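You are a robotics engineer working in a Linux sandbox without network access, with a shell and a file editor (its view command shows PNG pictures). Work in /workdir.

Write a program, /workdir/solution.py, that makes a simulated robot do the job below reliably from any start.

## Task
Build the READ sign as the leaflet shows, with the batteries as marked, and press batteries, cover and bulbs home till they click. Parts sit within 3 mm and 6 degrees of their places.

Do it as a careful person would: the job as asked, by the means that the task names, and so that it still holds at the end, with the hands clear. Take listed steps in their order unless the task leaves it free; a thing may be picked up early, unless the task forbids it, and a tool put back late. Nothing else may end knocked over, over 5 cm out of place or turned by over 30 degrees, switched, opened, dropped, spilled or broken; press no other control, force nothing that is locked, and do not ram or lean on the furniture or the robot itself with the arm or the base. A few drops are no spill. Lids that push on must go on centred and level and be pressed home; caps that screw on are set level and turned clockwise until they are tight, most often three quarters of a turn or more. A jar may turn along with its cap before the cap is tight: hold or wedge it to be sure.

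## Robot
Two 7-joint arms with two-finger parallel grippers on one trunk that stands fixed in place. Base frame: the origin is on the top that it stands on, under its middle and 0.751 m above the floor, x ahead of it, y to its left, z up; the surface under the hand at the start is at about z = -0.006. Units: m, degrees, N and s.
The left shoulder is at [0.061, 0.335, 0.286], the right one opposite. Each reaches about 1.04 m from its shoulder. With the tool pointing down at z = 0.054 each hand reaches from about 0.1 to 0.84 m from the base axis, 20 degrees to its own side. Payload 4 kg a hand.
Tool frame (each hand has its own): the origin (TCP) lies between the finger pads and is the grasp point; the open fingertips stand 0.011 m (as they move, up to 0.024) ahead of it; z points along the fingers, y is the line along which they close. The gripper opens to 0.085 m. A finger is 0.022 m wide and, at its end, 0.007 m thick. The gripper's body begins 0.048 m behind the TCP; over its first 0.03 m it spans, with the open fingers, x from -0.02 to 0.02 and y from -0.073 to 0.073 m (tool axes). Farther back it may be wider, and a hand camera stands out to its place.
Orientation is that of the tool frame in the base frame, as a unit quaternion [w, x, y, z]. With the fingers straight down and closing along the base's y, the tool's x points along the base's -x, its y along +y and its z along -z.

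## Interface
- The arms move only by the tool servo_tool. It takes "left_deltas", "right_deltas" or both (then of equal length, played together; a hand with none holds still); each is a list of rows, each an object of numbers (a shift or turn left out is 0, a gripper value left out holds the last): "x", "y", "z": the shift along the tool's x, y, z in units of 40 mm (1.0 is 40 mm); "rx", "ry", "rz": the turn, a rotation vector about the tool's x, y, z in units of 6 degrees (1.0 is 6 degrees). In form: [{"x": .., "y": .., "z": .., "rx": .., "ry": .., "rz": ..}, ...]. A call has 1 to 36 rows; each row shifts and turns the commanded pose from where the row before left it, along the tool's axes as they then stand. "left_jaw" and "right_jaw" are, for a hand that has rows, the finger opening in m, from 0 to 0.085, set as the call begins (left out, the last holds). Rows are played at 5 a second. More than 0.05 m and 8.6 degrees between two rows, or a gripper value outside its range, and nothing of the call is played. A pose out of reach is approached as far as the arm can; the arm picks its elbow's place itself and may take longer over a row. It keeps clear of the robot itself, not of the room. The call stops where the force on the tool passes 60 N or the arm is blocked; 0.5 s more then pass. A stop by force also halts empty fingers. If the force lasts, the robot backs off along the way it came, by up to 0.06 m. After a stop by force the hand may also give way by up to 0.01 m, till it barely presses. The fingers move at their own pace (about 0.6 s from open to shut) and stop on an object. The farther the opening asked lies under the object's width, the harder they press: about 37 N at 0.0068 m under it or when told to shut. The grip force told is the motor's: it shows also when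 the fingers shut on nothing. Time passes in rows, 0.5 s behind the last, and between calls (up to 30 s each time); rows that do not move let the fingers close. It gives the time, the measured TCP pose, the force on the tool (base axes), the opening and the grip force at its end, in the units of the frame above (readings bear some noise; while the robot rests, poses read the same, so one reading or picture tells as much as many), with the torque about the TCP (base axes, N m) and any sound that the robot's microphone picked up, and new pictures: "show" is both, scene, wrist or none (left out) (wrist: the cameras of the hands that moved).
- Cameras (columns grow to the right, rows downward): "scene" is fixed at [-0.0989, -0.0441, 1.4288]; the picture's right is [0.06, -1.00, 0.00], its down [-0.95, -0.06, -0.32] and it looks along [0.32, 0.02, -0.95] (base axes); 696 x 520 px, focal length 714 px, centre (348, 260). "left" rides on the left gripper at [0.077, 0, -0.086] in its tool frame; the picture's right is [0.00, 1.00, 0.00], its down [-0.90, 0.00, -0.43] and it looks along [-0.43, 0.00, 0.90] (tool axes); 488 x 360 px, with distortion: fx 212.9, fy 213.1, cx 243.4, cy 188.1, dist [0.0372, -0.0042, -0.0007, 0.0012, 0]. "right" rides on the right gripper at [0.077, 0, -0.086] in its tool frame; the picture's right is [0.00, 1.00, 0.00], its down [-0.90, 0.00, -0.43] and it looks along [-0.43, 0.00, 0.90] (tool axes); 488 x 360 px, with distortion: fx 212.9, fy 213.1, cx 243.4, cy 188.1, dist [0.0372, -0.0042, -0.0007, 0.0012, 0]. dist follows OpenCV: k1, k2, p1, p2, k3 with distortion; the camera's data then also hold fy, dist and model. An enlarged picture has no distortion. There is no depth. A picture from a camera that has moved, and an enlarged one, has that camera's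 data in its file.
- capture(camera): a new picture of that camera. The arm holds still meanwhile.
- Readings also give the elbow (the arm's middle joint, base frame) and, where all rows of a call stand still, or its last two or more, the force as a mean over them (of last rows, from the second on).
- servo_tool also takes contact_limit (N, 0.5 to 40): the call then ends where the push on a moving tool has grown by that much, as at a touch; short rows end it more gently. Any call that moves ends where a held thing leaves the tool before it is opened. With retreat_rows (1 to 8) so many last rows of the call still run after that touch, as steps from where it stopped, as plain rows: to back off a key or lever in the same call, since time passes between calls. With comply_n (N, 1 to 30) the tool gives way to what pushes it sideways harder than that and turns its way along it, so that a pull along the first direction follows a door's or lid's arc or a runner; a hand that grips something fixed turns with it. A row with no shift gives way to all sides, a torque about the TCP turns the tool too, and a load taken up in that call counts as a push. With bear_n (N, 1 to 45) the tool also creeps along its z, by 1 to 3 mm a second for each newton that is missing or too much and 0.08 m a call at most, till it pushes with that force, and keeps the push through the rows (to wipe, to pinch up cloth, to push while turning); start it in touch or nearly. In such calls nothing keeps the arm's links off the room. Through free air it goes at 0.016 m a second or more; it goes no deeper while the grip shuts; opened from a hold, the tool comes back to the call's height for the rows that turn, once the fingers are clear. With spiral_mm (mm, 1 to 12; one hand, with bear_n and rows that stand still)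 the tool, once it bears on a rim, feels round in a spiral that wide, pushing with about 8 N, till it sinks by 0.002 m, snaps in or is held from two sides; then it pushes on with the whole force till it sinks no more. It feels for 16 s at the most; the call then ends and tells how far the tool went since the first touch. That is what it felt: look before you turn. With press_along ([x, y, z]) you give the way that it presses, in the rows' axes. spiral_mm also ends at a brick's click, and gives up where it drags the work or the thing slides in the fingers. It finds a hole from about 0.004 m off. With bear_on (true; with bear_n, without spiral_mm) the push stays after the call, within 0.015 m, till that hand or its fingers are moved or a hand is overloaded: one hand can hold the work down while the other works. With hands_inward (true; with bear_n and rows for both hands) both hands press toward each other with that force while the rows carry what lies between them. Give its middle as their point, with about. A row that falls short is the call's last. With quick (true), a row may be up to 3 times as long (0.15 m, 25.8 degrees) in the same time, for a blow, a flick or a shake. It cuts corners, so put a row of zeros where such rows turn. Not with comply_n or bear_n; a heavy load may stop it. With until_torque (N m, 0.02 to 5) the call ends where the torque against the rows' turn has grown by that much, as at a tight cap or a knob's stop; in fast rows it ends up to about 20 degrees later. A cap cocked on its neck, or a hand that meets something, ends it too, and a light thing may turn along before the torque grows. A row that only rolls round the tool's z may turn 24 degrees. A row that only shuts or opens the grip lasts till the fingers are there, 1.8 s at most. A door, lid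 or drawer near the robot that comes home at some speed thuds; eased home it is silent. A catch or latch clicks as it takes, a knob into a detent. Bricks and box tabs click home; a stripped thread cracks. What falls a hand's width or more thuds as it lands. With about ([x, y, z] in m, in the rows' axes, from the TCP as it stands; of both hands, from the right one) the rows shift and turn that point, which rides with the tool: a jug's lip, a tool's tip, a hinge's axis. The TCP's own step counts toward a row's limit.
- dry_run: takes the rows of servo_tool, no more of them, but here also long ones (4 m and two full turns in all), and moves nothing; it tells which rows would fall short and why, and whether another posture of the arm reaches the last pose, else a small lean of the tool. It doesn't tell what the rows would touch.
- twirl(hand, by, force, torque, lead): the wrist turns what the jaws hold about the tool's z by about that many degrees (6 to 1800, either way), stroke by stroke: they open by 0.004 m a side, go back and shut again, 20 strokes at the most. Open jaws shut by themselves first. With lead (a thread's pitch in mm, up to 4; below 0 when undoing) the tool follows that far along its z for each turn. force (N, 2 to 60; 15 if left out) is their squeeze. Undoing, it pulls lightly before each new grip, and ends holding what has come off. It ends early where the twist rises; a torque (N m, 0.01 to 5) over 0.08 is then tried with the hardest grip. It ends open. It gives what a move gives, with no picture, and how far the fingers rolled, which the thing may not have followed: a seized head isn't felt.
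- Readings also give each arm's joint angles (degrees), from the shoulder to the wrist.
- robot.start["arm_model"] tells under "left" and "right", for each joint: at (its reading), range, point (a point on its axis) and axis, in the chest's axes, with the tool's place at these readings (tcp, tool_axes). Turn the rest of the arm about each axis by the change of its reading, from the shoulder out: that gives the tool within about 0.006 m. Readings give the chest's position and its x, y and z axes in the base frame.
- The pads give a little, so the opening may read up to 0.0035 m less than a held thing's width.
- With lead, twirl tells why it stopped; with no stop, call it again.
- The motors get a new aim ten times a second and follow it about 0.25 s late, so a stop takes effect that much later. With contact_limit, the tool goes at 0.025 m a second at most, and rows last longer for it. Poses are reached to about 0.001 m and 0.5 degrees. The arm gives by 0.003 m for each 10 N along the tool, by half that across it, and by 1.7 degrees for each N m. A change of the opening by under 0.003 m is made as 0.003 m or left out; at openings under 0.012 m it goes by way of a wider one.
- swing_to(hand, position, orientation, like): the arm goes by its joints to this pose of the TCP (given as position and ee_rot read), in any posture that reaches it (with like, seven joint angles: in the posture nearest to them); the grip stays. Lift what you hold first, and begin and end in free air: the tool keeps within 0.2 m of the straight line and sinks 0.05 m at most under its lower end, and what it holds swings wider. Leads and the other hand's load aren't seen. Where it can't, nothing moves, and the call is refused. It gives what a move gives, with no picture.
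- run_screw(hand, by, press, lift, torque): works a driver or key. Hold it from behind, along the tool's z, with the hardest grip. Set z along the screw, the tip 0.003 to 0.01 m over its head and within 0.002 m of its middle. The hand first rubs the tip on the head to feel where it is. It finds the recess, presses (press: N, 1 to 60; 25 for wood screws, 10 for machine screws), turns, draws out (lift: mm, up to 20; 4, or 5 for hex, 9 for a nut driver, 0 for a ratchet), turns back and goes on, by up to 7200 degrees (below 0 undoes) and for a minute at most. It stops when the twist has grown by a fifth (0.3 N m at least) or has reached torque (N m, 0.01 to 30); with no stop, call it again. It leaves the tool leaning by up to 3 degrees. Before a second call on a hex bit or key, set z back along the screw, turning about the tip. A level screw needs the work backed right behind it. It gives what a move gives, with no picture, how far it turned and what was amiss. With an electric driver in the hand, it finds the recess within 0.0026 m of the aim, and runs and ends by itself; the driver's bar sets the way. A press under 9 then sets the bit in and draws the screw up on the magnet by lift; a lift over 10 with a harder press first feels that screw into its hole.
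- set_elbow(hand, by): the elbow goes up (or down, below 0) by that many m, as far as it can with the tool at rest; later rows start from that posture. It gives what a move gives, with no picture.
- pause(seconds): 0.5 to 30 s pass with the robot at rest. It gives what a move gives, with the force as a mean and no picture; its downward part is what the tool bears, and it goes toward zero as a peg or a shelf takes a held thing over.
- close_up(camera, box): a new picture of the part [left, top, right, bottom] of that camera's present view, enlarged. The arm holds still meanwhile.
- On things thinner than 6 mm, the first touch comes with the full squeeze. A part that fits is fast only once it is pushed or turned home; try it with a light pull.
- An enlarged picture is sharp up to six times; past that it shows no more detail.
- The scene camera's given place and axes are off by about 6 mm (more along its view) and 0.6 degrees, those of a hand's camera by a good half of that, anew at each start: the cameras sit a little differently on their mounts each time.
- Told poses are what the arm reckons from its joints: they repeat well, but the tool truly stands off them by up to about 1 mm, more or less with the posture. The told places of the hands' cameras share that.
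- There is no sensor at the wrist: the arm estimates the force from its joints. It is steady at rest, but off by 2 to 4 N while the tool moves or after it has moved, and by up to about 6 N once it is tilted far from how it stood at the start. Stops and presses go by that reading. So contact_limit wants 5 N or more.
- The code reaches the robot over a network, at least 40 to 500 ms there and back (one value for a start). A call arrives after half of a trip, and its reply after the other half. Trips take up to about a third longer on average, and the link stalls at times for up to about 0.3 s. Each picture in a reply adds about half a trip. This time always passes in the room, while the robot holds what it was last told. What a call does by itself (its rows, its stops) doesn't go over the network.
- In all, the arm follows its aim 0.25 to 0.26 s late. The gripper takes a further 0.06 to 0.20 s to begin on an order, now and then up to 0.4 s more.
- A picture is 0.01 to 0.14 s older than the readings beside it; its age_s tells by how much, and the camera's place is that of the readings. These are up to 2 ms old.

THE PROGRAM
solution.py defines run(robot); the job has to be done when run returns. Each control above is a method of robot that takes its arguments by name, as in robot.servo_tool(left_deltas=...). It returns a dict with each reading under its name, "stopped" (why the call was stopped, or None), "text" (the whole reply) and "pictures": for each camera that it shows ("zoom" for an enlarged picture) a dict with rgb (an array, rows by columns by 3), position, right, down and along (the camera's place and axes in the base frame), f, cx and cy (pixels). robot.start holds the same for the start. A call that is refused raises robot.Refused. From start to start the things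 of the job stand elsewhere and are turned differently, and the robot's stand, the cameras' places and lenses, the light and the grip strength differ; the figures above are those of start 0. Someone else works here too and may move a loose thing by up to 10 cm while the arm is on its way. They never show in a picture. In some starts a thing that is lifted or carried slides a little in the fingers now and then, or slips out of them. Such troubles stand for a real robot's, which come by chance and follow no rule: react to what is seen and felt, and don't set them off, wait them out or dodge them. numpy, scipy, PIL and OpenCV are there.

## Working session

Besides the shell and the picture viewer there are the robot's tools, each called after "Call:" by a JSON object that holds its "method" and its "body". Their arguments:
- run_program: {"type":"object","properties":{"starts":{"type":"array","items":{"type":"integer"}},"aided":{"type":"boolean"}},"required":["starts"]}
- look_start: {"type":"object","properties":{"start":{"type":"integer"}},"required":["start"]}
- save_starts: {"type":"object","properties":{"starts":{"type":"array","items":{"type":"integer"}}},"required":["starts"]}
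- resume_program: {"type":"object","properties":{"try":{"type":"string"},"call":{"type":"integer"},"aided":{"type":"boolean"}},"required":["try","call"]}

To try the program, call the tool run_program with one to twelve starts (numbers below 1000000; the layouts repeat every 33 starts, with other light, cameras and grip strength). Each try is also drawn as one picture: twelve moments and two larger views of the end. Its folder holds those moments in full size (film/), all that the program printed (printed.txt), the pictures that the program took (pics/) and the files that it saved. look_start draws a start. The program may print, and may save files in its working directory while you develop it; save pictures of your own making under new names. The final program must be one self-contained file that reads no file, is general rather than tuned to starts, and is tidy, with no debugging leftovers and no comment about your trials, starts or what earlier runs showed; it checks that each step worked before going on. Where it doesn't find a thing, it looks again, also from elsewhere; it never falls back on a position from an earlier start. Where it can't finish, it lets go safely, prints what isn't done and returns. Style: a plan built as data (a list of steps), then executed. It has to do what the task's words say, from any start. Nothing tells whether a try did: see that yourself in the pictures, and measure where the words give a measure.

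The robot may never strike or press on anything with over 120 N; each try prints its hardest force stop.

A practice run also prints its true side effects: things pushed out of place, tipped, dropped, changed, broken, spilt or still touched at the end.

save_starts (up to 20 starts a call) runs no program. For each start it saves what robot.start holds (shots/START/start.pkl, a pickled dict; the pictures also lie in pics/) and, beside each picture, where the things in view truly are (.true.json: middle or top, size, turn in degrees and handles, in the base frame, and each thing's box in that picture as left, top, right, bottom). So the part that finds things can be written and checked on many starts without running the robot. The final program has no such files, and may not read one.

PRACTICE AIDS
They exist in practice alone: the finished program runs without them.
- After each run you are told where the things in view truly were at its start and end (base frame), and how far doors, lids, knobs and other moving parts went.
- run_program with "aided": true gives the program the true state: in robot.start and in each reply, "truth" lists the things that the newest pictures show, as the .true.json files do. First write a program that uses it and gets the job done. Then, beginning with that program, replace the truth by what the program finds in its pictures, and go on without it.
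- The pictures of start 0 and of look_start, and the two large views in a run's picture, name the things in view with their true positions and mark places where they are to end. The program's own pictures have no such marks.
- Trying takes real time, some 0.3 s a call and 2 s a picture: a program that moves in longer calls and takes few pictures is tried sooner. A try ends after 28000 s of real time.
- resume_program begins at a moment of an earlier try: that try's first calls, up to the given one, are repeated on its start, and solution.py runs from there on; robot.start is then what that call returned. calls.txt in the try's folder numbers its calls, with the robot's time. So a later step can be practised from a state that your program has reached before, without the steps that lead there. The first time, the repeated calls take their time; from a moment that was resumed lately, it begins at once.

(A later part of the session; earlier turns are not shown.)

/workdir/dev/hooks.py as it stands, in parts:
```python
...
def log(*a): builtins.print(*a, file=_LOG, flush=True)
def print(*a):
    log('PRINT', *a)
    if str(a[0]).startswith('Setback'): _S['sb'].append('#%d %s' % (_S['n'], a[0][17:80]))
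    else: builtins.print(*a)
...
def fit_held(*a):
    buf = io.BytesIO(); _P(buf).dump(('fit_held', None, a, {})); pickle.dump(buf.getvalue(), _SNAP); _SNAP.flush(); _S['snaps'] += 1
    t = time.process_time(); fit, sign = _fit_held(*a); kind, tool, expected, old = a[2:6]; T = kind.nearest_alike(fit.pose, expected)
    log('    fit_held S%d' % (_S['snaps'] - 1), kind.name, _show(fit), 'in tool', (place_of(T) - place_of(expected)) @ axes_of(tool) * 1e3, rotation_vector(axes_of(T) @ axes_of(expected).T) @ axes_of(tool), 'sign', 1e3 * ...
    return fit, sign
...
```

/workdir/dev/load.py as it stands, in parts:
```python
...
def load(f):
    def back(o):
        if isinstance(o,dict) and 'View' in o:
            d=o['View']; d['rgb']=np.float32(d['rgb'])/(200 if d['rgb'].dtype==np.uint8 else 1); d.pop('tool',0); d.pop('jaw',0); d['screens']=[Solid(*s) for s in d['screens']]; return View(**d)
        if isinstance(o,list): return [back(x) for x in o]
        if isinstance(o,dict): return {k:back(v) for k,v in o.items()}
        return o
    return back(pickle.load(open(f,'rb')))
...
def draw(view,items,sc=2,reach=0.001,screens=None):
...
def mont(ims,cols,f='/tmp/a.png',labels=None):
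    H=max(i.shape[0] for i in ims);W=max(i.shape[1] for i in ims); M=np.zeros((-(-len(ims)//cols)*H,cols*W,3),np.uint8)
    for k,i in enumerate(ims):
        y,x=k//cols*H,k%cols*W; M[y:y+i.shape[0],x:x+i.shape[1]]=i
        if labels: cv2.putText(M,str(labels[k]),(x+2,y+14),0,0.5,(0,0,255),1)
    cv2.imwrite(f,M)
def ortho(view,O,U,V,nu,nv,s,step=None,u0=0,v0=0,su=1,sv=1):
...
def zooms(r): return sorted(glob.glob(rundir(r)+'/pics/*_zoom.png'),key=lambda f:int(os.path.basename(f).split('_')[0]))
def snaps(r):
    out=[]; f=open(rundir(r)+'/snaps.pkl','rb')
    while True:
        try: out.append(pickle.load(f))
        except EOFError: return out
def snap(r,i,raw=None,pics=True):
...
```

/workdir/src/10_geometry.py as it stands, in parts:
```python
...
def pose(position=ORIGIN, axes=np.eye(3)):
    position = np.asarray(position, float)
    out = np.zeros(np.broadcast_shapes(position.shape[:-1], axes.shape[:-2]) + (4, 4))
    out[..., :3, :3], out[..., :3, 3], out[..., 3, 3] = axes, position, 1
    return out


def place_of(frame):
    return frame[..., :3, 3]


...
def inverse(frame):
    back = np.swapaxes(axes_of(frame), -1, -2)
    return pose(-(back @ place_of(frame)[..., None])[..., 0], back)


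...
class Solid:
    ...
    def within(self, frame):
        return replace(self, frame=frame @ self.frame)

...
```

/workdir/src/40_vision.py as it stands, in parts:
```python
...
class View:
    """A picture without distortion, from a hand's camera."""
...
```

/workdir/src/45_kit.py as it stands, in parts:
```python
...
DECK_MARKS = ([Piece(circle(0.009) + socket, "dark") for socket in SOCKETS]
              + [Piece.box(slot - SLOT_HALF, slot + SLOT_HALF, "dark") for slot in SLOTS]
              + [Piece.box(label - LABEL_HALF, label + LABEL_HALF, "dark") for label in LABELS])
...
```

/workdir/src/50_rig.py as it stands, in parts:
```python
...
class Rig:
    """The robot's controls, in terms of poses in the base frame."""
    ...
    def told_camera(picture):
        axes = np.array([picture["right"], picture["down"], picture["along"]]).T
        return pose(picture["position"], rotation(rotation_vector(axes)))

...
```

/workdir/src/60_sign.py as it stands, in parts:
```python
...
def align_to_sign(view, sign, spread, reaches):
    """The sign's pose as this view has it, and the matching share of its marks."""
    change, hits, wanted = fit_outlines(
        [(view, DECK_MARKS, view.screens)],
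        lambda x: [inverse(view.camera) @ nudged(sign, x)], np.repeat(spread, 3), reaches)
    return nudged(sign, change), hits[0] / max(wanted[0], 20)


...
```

Call:
{"method": "run_program", "body": {"starts": [28,3,7], "aided": true}}

```text
start 28: the program ran to its end; ended at 589 s after 271 calls; force stops 0; side effects: none; picture: runs/015_start28/film.png
truly, at the start (base frame, m): teal letter middle [0.356, -0.405, 0.048], turned -92.0 degrees; yellow letter middle [0.353, -0.505, 0.048], turned -92.0 degrees; purple letter middle [0.251, -0.401, 0.048], turned -92.0 degrees; pink letter middle [0.248, -0.501, 0.048], turned -92.0 degrees; rechargeable battery middle [0.423, 0.037, 0.008], turned 32.0 degrees; rechargeable battery middle [0.387, -0.107, 0.007], turned 87.0 degrees; battery cover middle [0.432, -0.275, 0.011], turned 158.0 degrees; pink bulb middle [0.448, 0.087, 0.01], turned 134.0 degrees; pink bulb middle [0.372, 0.2, 0.01], turned -173.0 degrees; yellow bulb middle [0.392, 0.257, 0.01], turned -63.0 degrees; yellow bulb middle [0.327, 0.073, 0.023], turned -92.0 degrees; teal bulb middle [0.411, 0.094, 0.01], turned 47.0 degrees; teal bulb middle [0.44, 0.161, 0.01], turned 166.0 degrees; purple bulb middle [0.177, 0.244, 0.003], turned 175.0 degrees; purple bulb middle [0.141, 0.155, 0.003], turned 60.0 degrees; wing nut middle [0.546, -0.206, 0.135], turned -92.0 degrees
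truly, at the end (base frame, m): teal letter middle [0.357, -0.404, 0.048], turned -92.0 degrees; yellow letter middle [0.354, -0.504, 0.048], turned -92.0 degrees; purple letter middle [0.252, -0.4, 0.048], turned -92.0 degrees; pink letter middle [0.249, -0.5, 0.048], turned -92.0 degrees; rechargeable battery middle [0.33, -0.189, 0.036], turned -92.0 degrees; rechargeable battery middle [0.333, -0.125, 0.041], turned -92.0 degrees; battery cover middle [0.433, -0.274, 0.011], turned 158.0 degrees; pink bulb middle [0.448, 0.088, 0.01], turned 134.0 degrees; pink bulb middle [0.372, 0.201, 0.01], turned -173.0 degrees; yellow bulb middle [0.393, 0.258, 0.01], turned -63.0 degrees; yellow bulb middle [0.328, 0.073, 0.023], turned -92.0 degrees; teal bulb middle [0.412, 0.095, 0.01], turned 47.0 degrees; teal bulb middle [0.441, 0.162, 0.01], turned 166.0 degrees; purple bulb middle [0.177, 0.244, 0.003], turned 175.0 degrees; purple bulb middle [0.141, 0.155, 0.003], turned 60.0 degrees; purple t-shirt middle [0.311, 0.406, 0.037], its own corners (two of the hem, then the upper outer ends) [[0.316, 0.312, -0.004], [0.293, 0.417, -0.005], [0.437, 0.321, 0.005], [0.249, 0.34, -0.006]], the middle of its top edge [0.347, 0.515, -0.003], 12% lying open
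Not done: battery, cover, letter R, letter E, letter A, letter D, pink bulb, pink bulb, yellow bulb, yellow bulb, teal bulb, teal bulb, purple bulb, purple bulb
real 693 s, cpu 83 s, 14 setbacks | #94 battery: the battery slipped out of the fingers | #142 battery: it does not click | #149 battery: it does not click | #156 battery: it does not click | #207 battery: it does not click

start 3: the program ran to its end; ended at 1670 s after 727 calls; force stops 0; side effects: sign bulb3 is still touched; picture: runs/015_start3/film.png
truly, at the start (base frame, m): teal letter middle [0.354, -0.273, 0.046], turned -89.0 degrees; yellow letter middle [0.355, -0.373, 0.046], turned -89.0 degrees; purple letter middle [0.249, -0.274, 0.046], turned -89.0 degrees; pink letter middle [0.25, -0.374, 0.046], turned -89.0 degrees; rechargeable battery middle [0.425, 0.081, 0.006], turned -124.0 degrees; rechargeable battery middle [0.362, 0.087, 0.006], turned -84.0 degrees; battery cover middle [0.417, -0.229, 0.009], turned 109.0 degrees; pink bulb middle [0.422, 0.244, 0.009], turned -131.0 degrees; pink bulb middle [0.366, 0.325, 0.009], turned 17.0 degrees; yellow bulb middle [0.178, 0.312, 0.009], turned -100.0 degrees; yellow bulb middle [0.354, 0.218, 0.009], turned 148.0 degrees; teal bulb middle [0.179, 0.279, 0.009], turned 123.0 degrees; teal bulb middle [0.423, 0.206, 0.009], turned 117.0 degrees; purple bulb middle [0.285, 0.397, 0.008], turned 43.0 degrees; purple bulb middle [0.222, 0.388, 0.009], turned -175.0 degrees; leaflet middle [0.663, 0.007, 0.344], turned -100.0 degrees
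truly, at the end (base frame, m): teal letter middle [0.267, -0.069, 0.062], turned -89.0 degrees; yellow letter middle [0.265, 0.011, 0.062], turned -89.0 degrees; purple letter middle [0.267, -0.149, 0.062], turned -89.0 degrees; pink letter middle [0.264, 0.091, 0.062], turned -89.0 degrees; rechargeable battery middle [0.316, -0.061, 0.034], turned -89.0 degrees; rechargeable battery middle [0.315, 0.003, 0.034], turned -89.0 degrees; battery cover middle [0.316, -0.029, 0.037], turned -89.0 degrees; pink bulb middle [0.212, 0.11, 0.034], turned -150.0 degrees; pink bulb middle [0.212, 0.07, 0.034], turned -150.0 degrees; yellow bulb middle [0.079, 0.169, 0.049], turned -46.0 degrees; yellow bulb middle [0.213, 0.03, 0.034], turned -150.0 degrees; teal bulb middle [0.179, 0.279, 0.009], turned 124.0 degrees; teal bulb middle [0.424, 0.206, 0.009], turned 116.0 degrees; purple bulb middle [0.285, 0.397, 0.008], turned 43.0 degrees; purple bulb middle [0.222, 0.388, 0.009], turned -175.0 degrees; sign base middle [0.266, -0.029, 0.019], turned -89.0 degrees
          ~^^^^^^^^^^^^^^^
  File "solution.py", line 1935, in lay_down
    self.rig.go(move.hand, shifted(tool, ABOVE * Z), self.bench.solids())
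    ~~~~~~~~~~~^^^^^^^^^^^^^^^^^^^^^^^^^^^^^^^^^^^^^^^^^^^^^^^^^^^^^^^^^^
  File "solution.py", line 1125, in go
    self.travel(hand, target, joints[0], solids)
    ~~~~~~~~~~~^^^^^^^^^^^^^^^^^^^^^^^^^^^^^^^^^
  File "solution.py", line 1117, in travel
    raise NoWay(f"no clear way for the {hand} arm")
<run_path>.NoWay: no clear way for the left arm

real 1810 s, cpu 237 s, 15 setbacks | #400 letter D: the left camera finds no place to look from | #427 letter D: no clear way for the right arm | #714 yellow bulb: no clear way for the left arm | #715 yellow bulb: no clear way for the left arm | #716 yellow bulb: no clear way for the left arm

start 7: the program ran to its end; ended at 691 s after 309 calls; force stops 0; side effects: none; picture: runs/015_start7/film.png
truly, at the start (base frame, m): teal letter middle [0.319, -0.282, 0.047], turned -94.0 degrees; yellow letter middle [0.312, -0.381, 0.047], turned -94.0 degrees; purple letter middle [0.214, -0.275, 0.047], turned -94.0 degrees; pink letter middle [0.207, -0.375, 0.047], turned -94.0 degrees; rechargeable battery middle [0.454, 0.139, 0.007], turned -113.0 degrees; rechargeable battery middle [0.427, -0.022, 0.007], turned 86.0 degrees; battery cover middle [0.427, -0.128, 0.01], turned 25.0 degrees; pink bulb middle [0.246, 0.398, 0.009], turned 108.0 degrees; pink bulb middle [0.161, 0.352, 0.003], turned -167.0 degrees; yellow bulb middle [0.389, 0.263, 0.01], turned -105.0 degrees; yellow bulb middle [0.305, 0.196, 0.022], turned -94.0 degrees; teal bulb middle [0.139, 0.312, 0.003], turned 156.0 degrees; teal bulb middle [0.42, 0.341, 0.01], turned -8.0 degrees; purple bulb middle [0.295, 0.382, 0.01], turned 166.0 degrees; purple bulb middle [0.381, 0.229, 0.01], turned 50.0 degrees;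 blotter pad middle [0.607, -0.315, 0.139], turned -4.0 degrees
truly, at the end (base frame, m): teal letter middle [0.319, -0.28, 0.047], turned -94.0 degrees; yellow letter middle [0.313, -0.38, 0.047], turned -94.0 degrees; purple letter middle [0.215, -0.274, 0.047], turned -94.0 degrees; pink letter middle [0.208, -0.373, 0.047], turned -94.0 degrees; rechargeable battery middle [0.299, -0.065, 0.035], turned -94.0 degrees; rechargeable battery middle [0.304, -0.001, 0.041], turned -94.0 degrees; battery cover middle [0.428, -0.127, 0.01], turned 25.0 degrees; pink bulb middle [0.247, 0.4, 0.009], turned 108.0 degrees; pink bulb middle [0.161, 0.352, 0.003], turned -167.0 degrees; yellow bulb middle [0.39, 0.264, 0.01], turned -105.0 degrees; yellow bulb middle [0.306, 0.198, 0.022], turned -94.0 degrees; teal bulb middle [0.139, 0.312, 0.003], turned 156.0 degrees; teal bulb middle [0.421, 0.342, 0.01], turned -8.0 degrees; purple bulb middle [0.296, 0.383, 0.01], turned 166.0 degrees; purple bulb middle [0.381, 0.23, 0.01], turned 50.0 degrees; purple t-shirt middle [0.299, 0.53, 0.036], its own corners (two of the hem, then the upper outer ends) [[0.301, 0.436, -0.004], [0.28, 0.542, -0.006], [0.422, 0.441, 0.005], [0.235, 0.466, -0.006]], the middle of its top edge [0.338, 0.638, -0.003], 12% lying open
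Not done: battery, cover, letter R, letter E, letter A, letter D, pink bulb, pink bulb, yellow bulb, yellow bulb, teal bulb, teal bulb, purple bulb, purple bulb
real 758 s, cpu 58 s, 13 setbacks | #145 battery: it does not click | #152 battery: it does not click | #159 battery: it does not click | #237 battery: it does not click | #244 battery: it does not click
```

```bash
cd /workdir; grep -v "swing\|REFUSED" runs/015_start28/log.txt | cut -c1-190 | sed -n 1,110p
```

```text
      #1 servo l t1 [374.7 -31.  350.6] F[0.1, 0.1, 0.2] w85.3   
      #2 servo r t2 [ 389.6 -355.4  300.5] F[0.4, 0.1, -0.6] w85.3   
fill  seat0
 survey  .
  review S0 . -> None 0s
  discover S1 . -> None <cover [ 419.  -273.    25.3] z[31 65]> <letter R [ 249.4 -500.5   47. ] z[ 91 178]> <letter E [ 354.2 -503.5   44.7] z[ 90 178]> <letter A [ 356.7 -404.    50.2] z[ 
 inspect  <battery [ 387.5 -107.1    6.2] z[89 87]>
  track_sign S2 . -> True 0s sign [-0.4 -0.1  0. ] 0.02
  measure S3 <battery [ 386.9 -106.2    7.8] z[90 86]> . -> True 1s
  review S4 . -> None 0s
 move S5 <battery [ 386.9 -106.2    7.8] z[90 86]> . . -> <right lean 0/0 w14+4 tip[3.5 0.  0. ] c9.5> 1s
 pick  <battery [ 386.9 -106.2    7.8] z[90 86]> <right lean 0/0 w14+4 tip[3.5 0.  0. ] c9.5>
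      #85 servo r t183 [ 347.7 -106.5  137.9] F[0.3, -0.8, -0.5] w18.0 {'right_jaw': 0.018}  
  confirm  right <battery [ 386.9 -106.2    7.8] z[90 86]>
   review S6 . -> None 0s
      #89 servo r t190 [ 386.6 -106.2   43.8] F[0.0, -0.7, 0.5] w18.0 {'contact_limit': 7}  
      #90 servo r t191 [ 386.5 -106.2   28.9] F[-0.6, -0.2, -0.1] w18.0 {'contact_limit': 7}  
      #91 servo r t192 [ 386.5 -106.3   28.9] F[-0.6, -0.1, 0.1] w13.7 {'right_jaw': 0.0}  
      #92 servo r t194 [ 386.6 -106.3   44.4] F[-0.8, 0.3, 0.0] w13.7   
      #93 servo r t195 [ 386.8 -106.3   82.7] F[0.1, 0.1, -0.1] w0.0  STOP stopped in row 8 (right hand): the held thing left the tool; the commanded pose is now the measured one {'stopped i
      #94 servo r t196 [ 386.9 -106.3   82.6] F[-0.2, 0.1, -0.2] w0.0   
PRINT Setback with the battery: the battery slipped out of the fingers
fill  seat0
 review S7 . -> None 0s
 discover S8 . -> None <battery [ 388.9 -107.4    5.9] z[87 89]> 2s
 inspect  <battery [ 388.9 -107.4    5.9] z[87 89]>
  track_sign S9 . -> True 0s sign [-0.  -0.1  0. ] -0.04
  measure S10 <battery [ 388.4 -107.1    7.8] z[89 88]> . -> True 1s
  review S11 . -> None 0s
 move S12 <battery [ 388.4 -107.1    7.8] z[89 88]> . . -> <right lean 9/9 w14+4 tip[ 3.4 -0.   0.6] c11.6> 1s
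 pick  <battery [ 388.4 -107.1    7.8] z[89 88]> <right lean 9/9 w14+4 tip[ 3.4 -0.   0.6] c11.6>
      #110 servo r t226 [357.6 -74.4 135.3] F[-0.3, -0.6, 0.0] w18.0 {'right_jaw': 0.018}  
  confirm  right <battery [ 388.4 -107.1    7.8] z[89 88]>
   review S13 . -> None 0s
      #114 servo r t235 [ 388.2 -111.2   43.9] F[0.6, -1.7, 1.3] w18.0 {'contact_limit': 7}  
      #115 servo r t237 [ 388.5 -110.7   28.8] F[-0.2, -1.7, 0.5] w18.0 {'contact_limit': 7}  
      #116 servo r t238 [ 388.3 -110.7   28.6] F[-0.3, -1.9, 0.5] w14.0 {'right_jaw': 0.0}  
      #117 servo r t239 [ 388.1 -110.5   44.2] F[-0.8, -0.7, 0.3] w14.0   
      #118 servo r t242 [ 388.3 -119.1   92.3] F[-1.5, -0.7, 0.5] w14.0   
 insert  <battery None> <right lean 9/9 w14+4 tip[ 3.4 -0.   0.6] c11.6> seat0
  line_up  <battery None> <right lean 9/9 w14+4 tip[ 3.4 -0.   0.6] c11.6> seat0
   goal_for S14 <battery None> <right lean 9/9 w14+4 tip[ 3.4 -0.   0.6] c11.6> . . 0.0042 -> . 0s
      #121 servo r t254 [ 330.8 -122.3   75.5] F[-0.7, 0.0, 0.9] w14.0 {'contact_limit': 14}  
    fit_held S15 battery <fit [ 41  32 253 262]/[ 59  34 253 266]> in tool [ 0.5 -0.1 -0.1] [ 0.  -0.4 -0.2] sign [-0.1  0.1] 0.02 1s
   goal_for S16 <battery None> <right lean 9/10 w14+4 tip[ 3.4 -0.1  0. ] c11.6> . . 0.0042 -> . 0s
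      #127 servo r t281 [ 330.6 -121.3   75.5] F[-0.6, 0.1, 0.9] w14.0 {'contact_limit': 14}  
  lower  <right lean 9/10 w14+4 tip[ 3.4 -0.1  0. ] c11.6>
      #128 servo r t284 [ 331.  -121.5   66.3] F[-1.1, 0.9, 1.2] w14.0 {'contact_limit': 6} STOP stopped in row 9 (right hand): the force on the tool changed by as much as was asked; the com
      #129 servo r t284 [ 331.2 -121.5   66.3] F[-0.9, 1.0, 1.0] w14.0   
  lower  -> 0.0096 0s
      #130 servo r t286 [ 331.  -122.    62.5] F[-0.5, -2.4, 9.4] w13.7 {'bear_n': 12}  
      #131 servo r t288 [ 331.1 -121.9   60.8] F[-2.2, -3.5, 21.4] w13.7 {'bear_n': 22}  
      #132 servo r t290 [ 331.1 -121.8   60.8] F[-3.4, -4.5, 32.1] w13.7 {'bear_n': 32}  
  let_go  <battery None> <right lean 9/10 w14+4 tip[ 3.4 -0.1  0. ] c11.6>
      #133 servo r t292 [ 330.8 -121.8   61. ] F[-1.0, 0.8, 0.0] w19.4 {'right_jaw': 0.019}  
      #134 servo r t294 [ 330.3 -121.5   79.3] F[-0.7, 0.3, -1.1] w19.4 {'contact_limit': 30}  
 press  <battery [ 330.4 -126.3   35.8] z[ 89 -91]>
  press S17 <battery [ 330.4 -126.3   35.8] z[ 89 -91]> -> . 0s
      #136 servo r t301 [ 330.3 -121.7   79. ] F[-0.7, 0.2, -0.9] w0.0 {'right_jaw': 0.0}  
      #138 servo r t310 [ 330.4 -126.2   72.5] F[0.3, -0.4, 0.9] w0.0 {'contact_limit': 7} STOP stopped in row 21 (right hand): the force on the tool changed by as much as was asked; the com
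      #139 servo r t312 [ 330.4 -126.2   72.3] F[-2.6, -2.9, 20.5] w0.0 {'bear_n': 20}  
      #140 servo r t314 [ 330.5 -126.2   72.2] F[-4.7, -4.9, 32.9] w0.0 {'bear_n': 33}  
      #141 servo r t316 [ 330.6 -126.2   72.1] F[-6.8, -6.8, 45.5] w0.0 {'bear_n': 45}  
      #142 servo r t317 [ 330.1 -126.    89.2] F[0.4, -0.9, -0.6] w0.0   
PRINT Setback with the battery: it does not click
fill  seat0
 press  <battery [ 330.4 -126.3   35.8] z[ 89 -91]>
  press S18 <battery [ 330.4 -126.3   35.8] z[ 89 -91]> -> . 0s
      #143 servo r t318 [ 330.2 -126.    89. ] F[0.4, -1.0, -0.6] w0.0 {'right_jaw': 0.0}  
      #145 servo r t324 [ 330.5 -126.3   72.5] F[0.3, -0.5, 1.8] w0.0 {'contact_limit': 7} STOP stopped in row 21 (right hand): the force on the tool changed by as much as was asked; the com
      #146 servo r t326 [ 330.5 -126.4   72.4] F[-3.0, -3.1, 21.4] w0.0 {'bear_n': 20}  
      #147 servo r t327 [ 330.5 -126.3   72.2] F[-4.9, -5.1, 33.9] w0.0 {'bear_n': 33}  
      #148 servo r t329 [ 330.6 -126.3   72.1] F[-7.2, -7.1, 46.6] w0.0 {'bear_n': 45}  
      #149 servo r t330 [ 330.2 -126.3   89.5] F[-0.1, -0.6, -0.7] w0.0   
PRINT Setback with the battery: it does not click
fill  seat0
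 press  <battery [ 330.4 -126.3   35.8] z[ 89 -91]>
  press S19 <battery [ 330.4 -126.3   35.8] z[ 89 -91]> -> . 0s
      #150 servo r t331 [ 330.2 -126.3   89.2] F[0.1, -0.6, -0.7] w0.0 {'right_jaw': 0.0}  
      #152 servo r t337 [ 330.7 -125.9   72.6] F[-0.3, -1.0, 1.1] w0.0 {'contact_limit': 7} STOP stopped in row 21 (right hand): the force on the tool changed by as much as was asked; the co
      #153 servo r t339 [ 330.7 -125.9   72.4] F[-3.5, -3.8, 20.9] w0.0 {'bear_n': 20}  
      #154 servo r t340 [ 330.7 -125.9   72.3] F[-5.4, -5.6, 33.2] w0.0 {'bear_n': 33}  
      #155 servo r t342 [ 330.8 -125.8   72.2] F[-6.9, -7.2, 43.3] w0.0 {'bear_n': 45}  
      #156 servo r t344 [ 329.9 -126.4   89.8] F[0.7, -0.9, 0.7] w0.0   
PRINT Setback with the battery: it does not click
fill  seat1
 inspect  <battery [423.   37.1   8.1] z[93 32]>
  track_sign S20 . -> True 0s sign [1.  0.4 0. ] -0.01
  measure S21 <pink bulb [454.6  87.6  13.4] z[73  0]> . -> True 1s
  measure S22 <battery [423.6  37.4   7.8] z[89 32]> . -> True 1s
  review S23 . -> None 0s
 move S24 <battery [423.6  37.4   7.8] z[89 32]> . . -> <right lean 0/0 w14+12 tip[ 3.5  0.  -0. ] c6.6> 1s
 pick  <battery [423.6  37.4   7.8] z[89 32]> <right lean 0/0 w14+12 tip[ 3.5  0.  -0. ] c6.6>
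      #169 servo r t378 [ 269.9 -559.9  299.7] F[-0.5, -1.0, 0.8] w25.9 {'right_jaw': 0.026}  
  confirm  right <battery [423.6  37.4   7.8] z[89 32]>
   review S25 . -> None 0s
      #174 servo r t386 [423.8  37.6  44.2] F[-1.0, 0.4, -0.3] w25.9 {'contact_limit': 7}  
      #175 servo r t388 [423.6  37.2  28.8] F[-0.5, 0.1, 0.6] w25.9 {'contact_limit': 7}  
      #176 servo r t389 [423.7  37.4  29.8] F[-0.4, 0.0, 0.6] w14.0 {'right_jaw': 0.0}  
      #177 servo r t390 [423.2  37.4  45.1] F[-0.9, 0.3, -2.0] w14.0   
      #178 servo r t393 [423.8  37.6  94.2] F[-0.9, 0.0, -0.7] w14.0   
 insert  <battery None> <right lean 0/0 w14+12 tip[ 3.5  0.  -0. ] c6.6> seat1
  line_up  <battery None> <right lean 0/0 w14+12 tip[ 3.5  0.  -0. ] c6.6> seat1
   goal_for S26 <battery None> <right lean 0/0 w14+12 tip[ 3.5  0.  -0. ] c6.6> . . 0.0042 -> . 0s
      #180 servo r t401 [ 329.1 -190.    75.9] F[0.2, -0.2, -0.3] w14.0 {'contact_limit': 14}  
    fit_held S27 battery <fit [ 54  45 232 315]/[ 56  52 238 329]> in tool [0.5 0.4 1.3] [ 0.  -0.1 -0. ] sign [-0.3  0.2] 0.01 1s
   goal_for S28 <battery None> <right lean 0/0 w14+12 tip[ 2.  -0.4  0.5] c6.6> . . 0.0042 -> . 0s
      #187 servo r t417 [ 328.8 -190.2   77.5] F[0.1, 0.0, -0.9] w14.0 {'contact_limit': 14}  
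  lower  <right lean 0/0 w14+12 tip[ 2.  -0.4  0.5] c6.6>
      #188 servo r t420 [ 328.7 -190.    62.7] F[-0.3, -0.5, -0.4] w14.0 {'contact_limit': 6} STOP stopped in row 14 (right hand): the force on the tool changed by as much as was asked; the 
```

View /workdir/runs/015_start3/film.png

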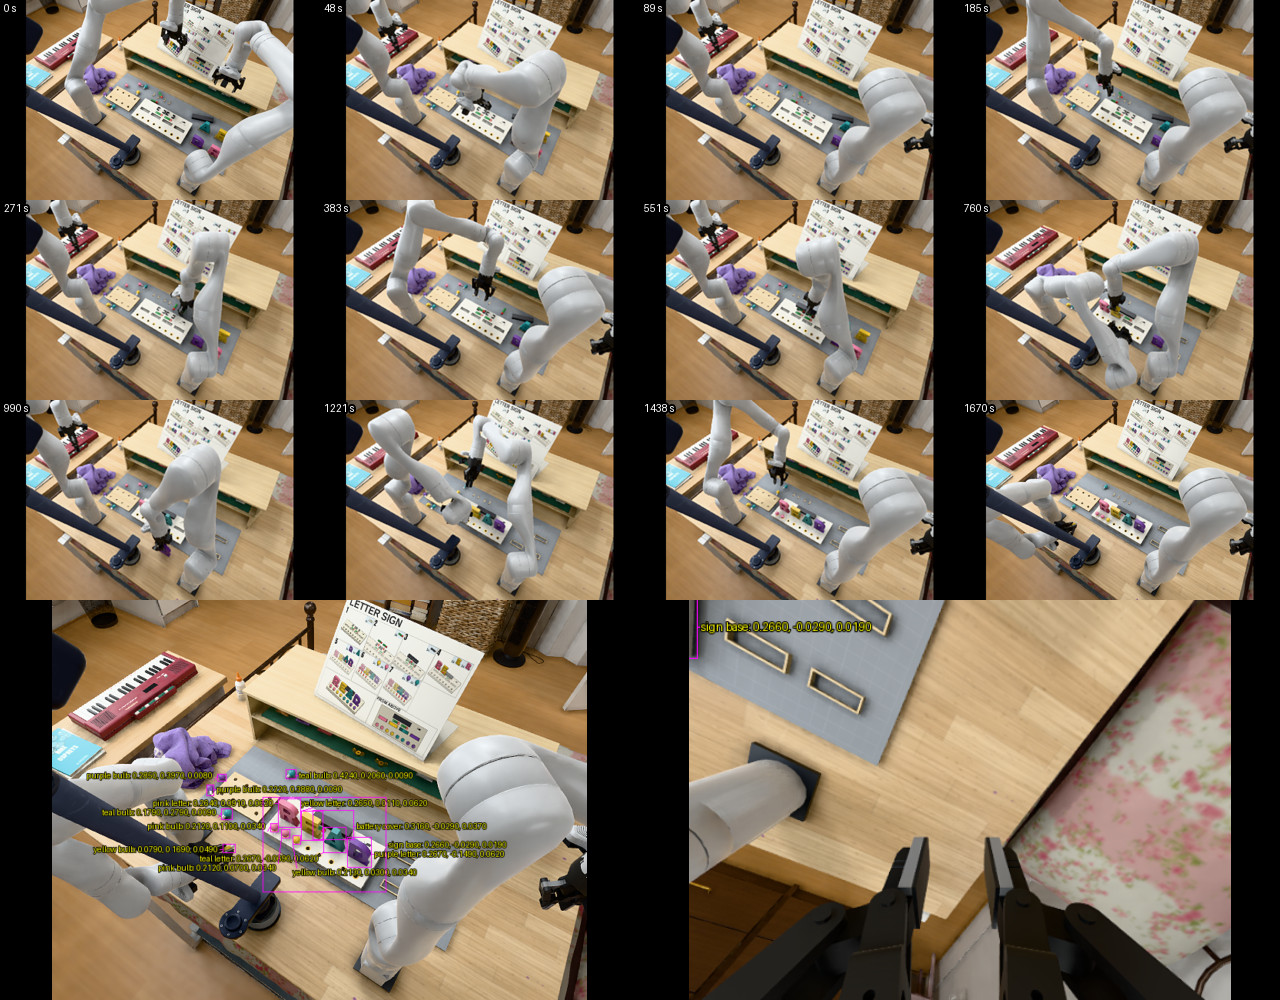

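```bash
cd /workdir; cat > dev/lg <<'E'
#!/bin/sh
# lg start  -> compact log of the newest run of this start
f=$(ls -d /workdir/runs/*_start$1 | tail -1)/log.txt
sed -e 's/STOP stopped in row [0-9]* ([a-z]* hand): the force on the tool changed.*/TOUCH/' -e 's/; the commanded pose.*//' -e "s/{'contact_limit': [0-9]*}//" -e 's/  */ /g' $f
E
chmod +x dev/lg; dev/lg 7 | grep -v "swing\|REFUSED\|review\|goal_for\|track" | cut -c1-150 | sed -n '/insert/,/let_go/p' | head -50; python3 - <<'E'
exec(open('dev/load.py').read())
ims=[]
for r in (28,7):
  for i,raw in enumerate(snaps(r)):
    if b'fit_held' in raw[:40]:
        _,_,a=snap(r,i,raw); fit,sign=fit_held(*a); ims+=[draw(v,[(a[2].pieces,fit.pose),(DECK_MARKS,sign)],1,0) for v in a[0]]
ims=ims[:2]+ims[6:8]+[cv2.imread(f) for f in zooms(28)[-2:]]
mont(ims,3)
E
```

```text
 insert <battery None> <right lean 0/0 w14+12 tip[ 3.5 0. -0. ] c6.3> seat0
 line_up <battery None> <right lean 0/0 w14+12 tip[ 3.5 0. -0. ] c6.3> seat0
 #124 servo r t276 [302.7 -3.5 75.7] F[-0.8, 0.5, 0.6] w13.7 
 fit_held S15 battery <fit [ 46 47 273 229]/[ 61 49 273 234]> in tool [ 0.9 -0. 0.3] [ 0. -0.7 -0.2] sign [-0.2 -0. ] -0.00 0s
 #130 servo r t288 [302.5 -2.5 75.6] F[-0.6, -0.4, -0.3] w13.7 
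 lower <right lean 0/0 w14+12 tip[ 3. -0.1 -1.1] c6.3>
 #131 servo r t290 [302.8 -2.6 67.2] F[-1.1, 0.0, 1.5] w13.7 TOUCH
 #132 servo r t291 [302.8 -2.5 67.2] F[-1.0, -0.2, 1.4] w13.7 
 lower -> 0.0102 0s
 #133 servo r t293 [302.7 -1.9 64.8] F[-2.3, -0.8, 8.7] w13.7 {'bear_n': 12} 
 #134 servo r t295 [302.8 -2.1 60.3] F[-2.7, -3.0, 20.4] w13.7 {'bear_n': 22} 
 #135 servo r t297 [302.8 -1.8 59.3] F[-4.0, -6.4, 30.7] w13.7 {'bear_n': 32} 
 let_go <battery None> <right lean 0/0 w14+12 tip[ 3. -0.1 -1.1] c6.3>
 insert <battery None> <left lean 0/0 w14+12 tip[ 3.5 0. -0. ] c6.5> seat1
 line_up <battery None> <left lean 0/0 w14+12 tip[ 3.5 0. -0. ] c6.5> seat1
 #207 servo l t477 [298.7 -66.8 75.7] F[-2.3, -0.8, 3.0] w13.7 
 fit_held S33 battery <fit [ 53 40 232 307]/[ 55 53 236 318]> in tool [-0.1 -0.1 0.6] [ 0. 0.3 -0.5] sign [-0.8 0.1] -0.10 0s
 #215 servo l t489 [297.7 -66. 76.9] F[-1.5, -0.6, 0.5] w13.7 
 lower <left lean 0/0 w14+12 tip[ 2.8 0.1 -0. ] c6.5>
 #216 servo l t493 [298.1 -66. 62. ] F[-0.6, 0.1, 1.4] w13.7 TOUCH
 #217 servo l t494 [298.1 -66.1 62. ] F[-0.6, 0.3, 1.2] w13.7 
 lower -> 0.0048 0s
 #218 servo l t496 [298.4 -66.2 57. ] F[-2.6, 0.8, 6.9] w13.7 {'bear_n': 12} {'heard': 'snap'}
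 let_go <battery None> <left lean 0/0 w14+12 tip[ 2.8 0.1 -0. ] c6.5>
```

View /tmp/a.png

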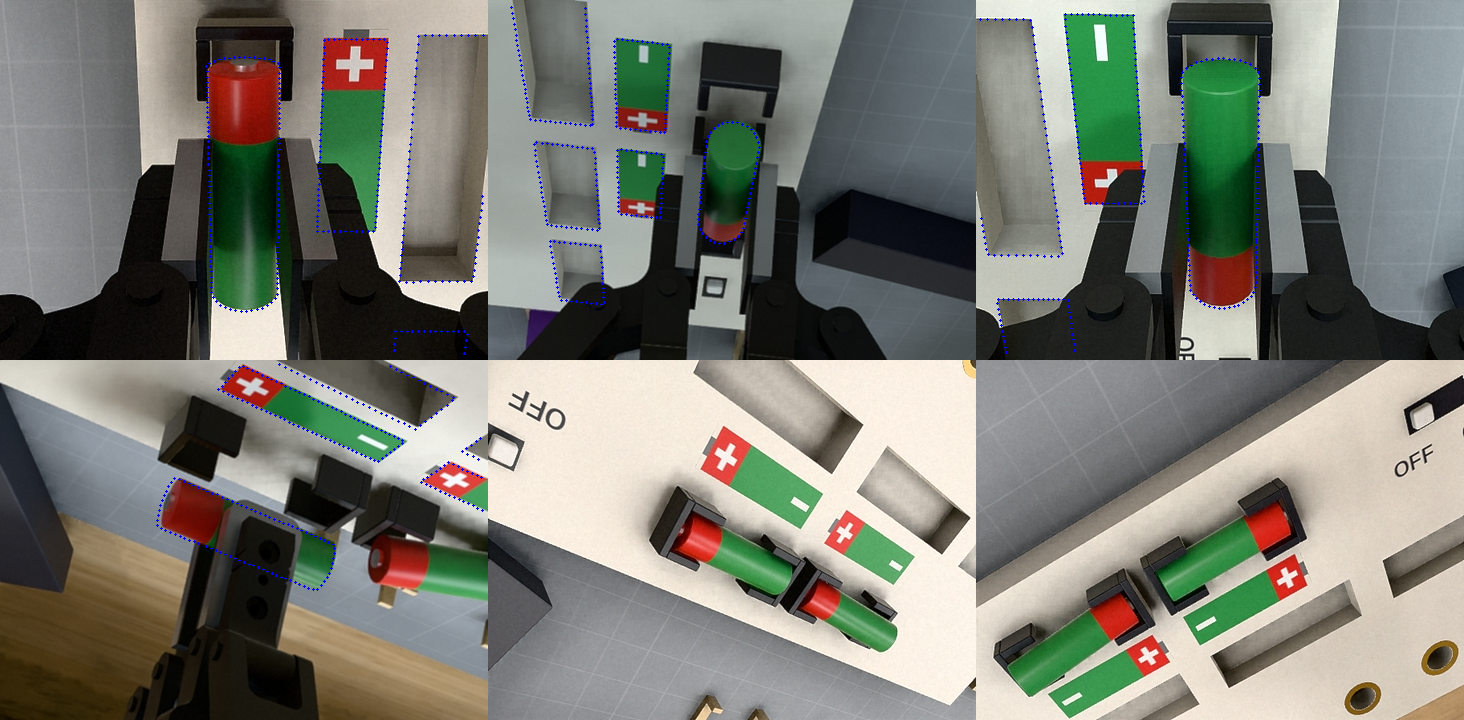

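```bash
cd /workdir; cat >> dev/load.py <<'E'
import json
def view_of(r,n,err=None):
    f=zooms(r)[n]; j=json.load(open(f[:-4]+'.json'))
    return View('?',np.float32(cv2.imread(f)[...,::-1]/255),j['f'],np.array([j['cx'],j['cy']])-.5,Rig.told_camera(j),[])
def on_sign(v,sign,screens=[]):
    "re-express the camera in the sign frame, by the marks"
    v.screens=v.screens+screens
    s,_=align_to_sign(v,sign,[0.01,0.3],(0.008,0.006,0.004)); s,sh=align_to_sign(v,s,[0.01,0.5],(0.003,0.002,0.001,0.0007))
    v.camera=inverse(s)@v.camera; v.screens=[x.within(inverse(s)) for x in v.screens]; return sh
E
python3 - <<'E'
exec(open('dev/load.py').read())
ims=[]
for r in (28,):
  b=snap(r,4,pics=False)[1]
  for n in (-3,-2,-1):
    v=view_of(r,n); sh=on_sign(v,b.sign); print(sh,place_of(v.camera)*1e3)
    ims.append(ortho(v,[0.05,0,0.039],Y,X,1400,330,0.0001,0.004,0,0.05))
mont(ims,1)
E
```

```text
1.0 [-46.32  59.61 222.1 ]
1.0 [   9.5  -161.13  219.75]
1.0 [144.74 -23.36 246.56]
```

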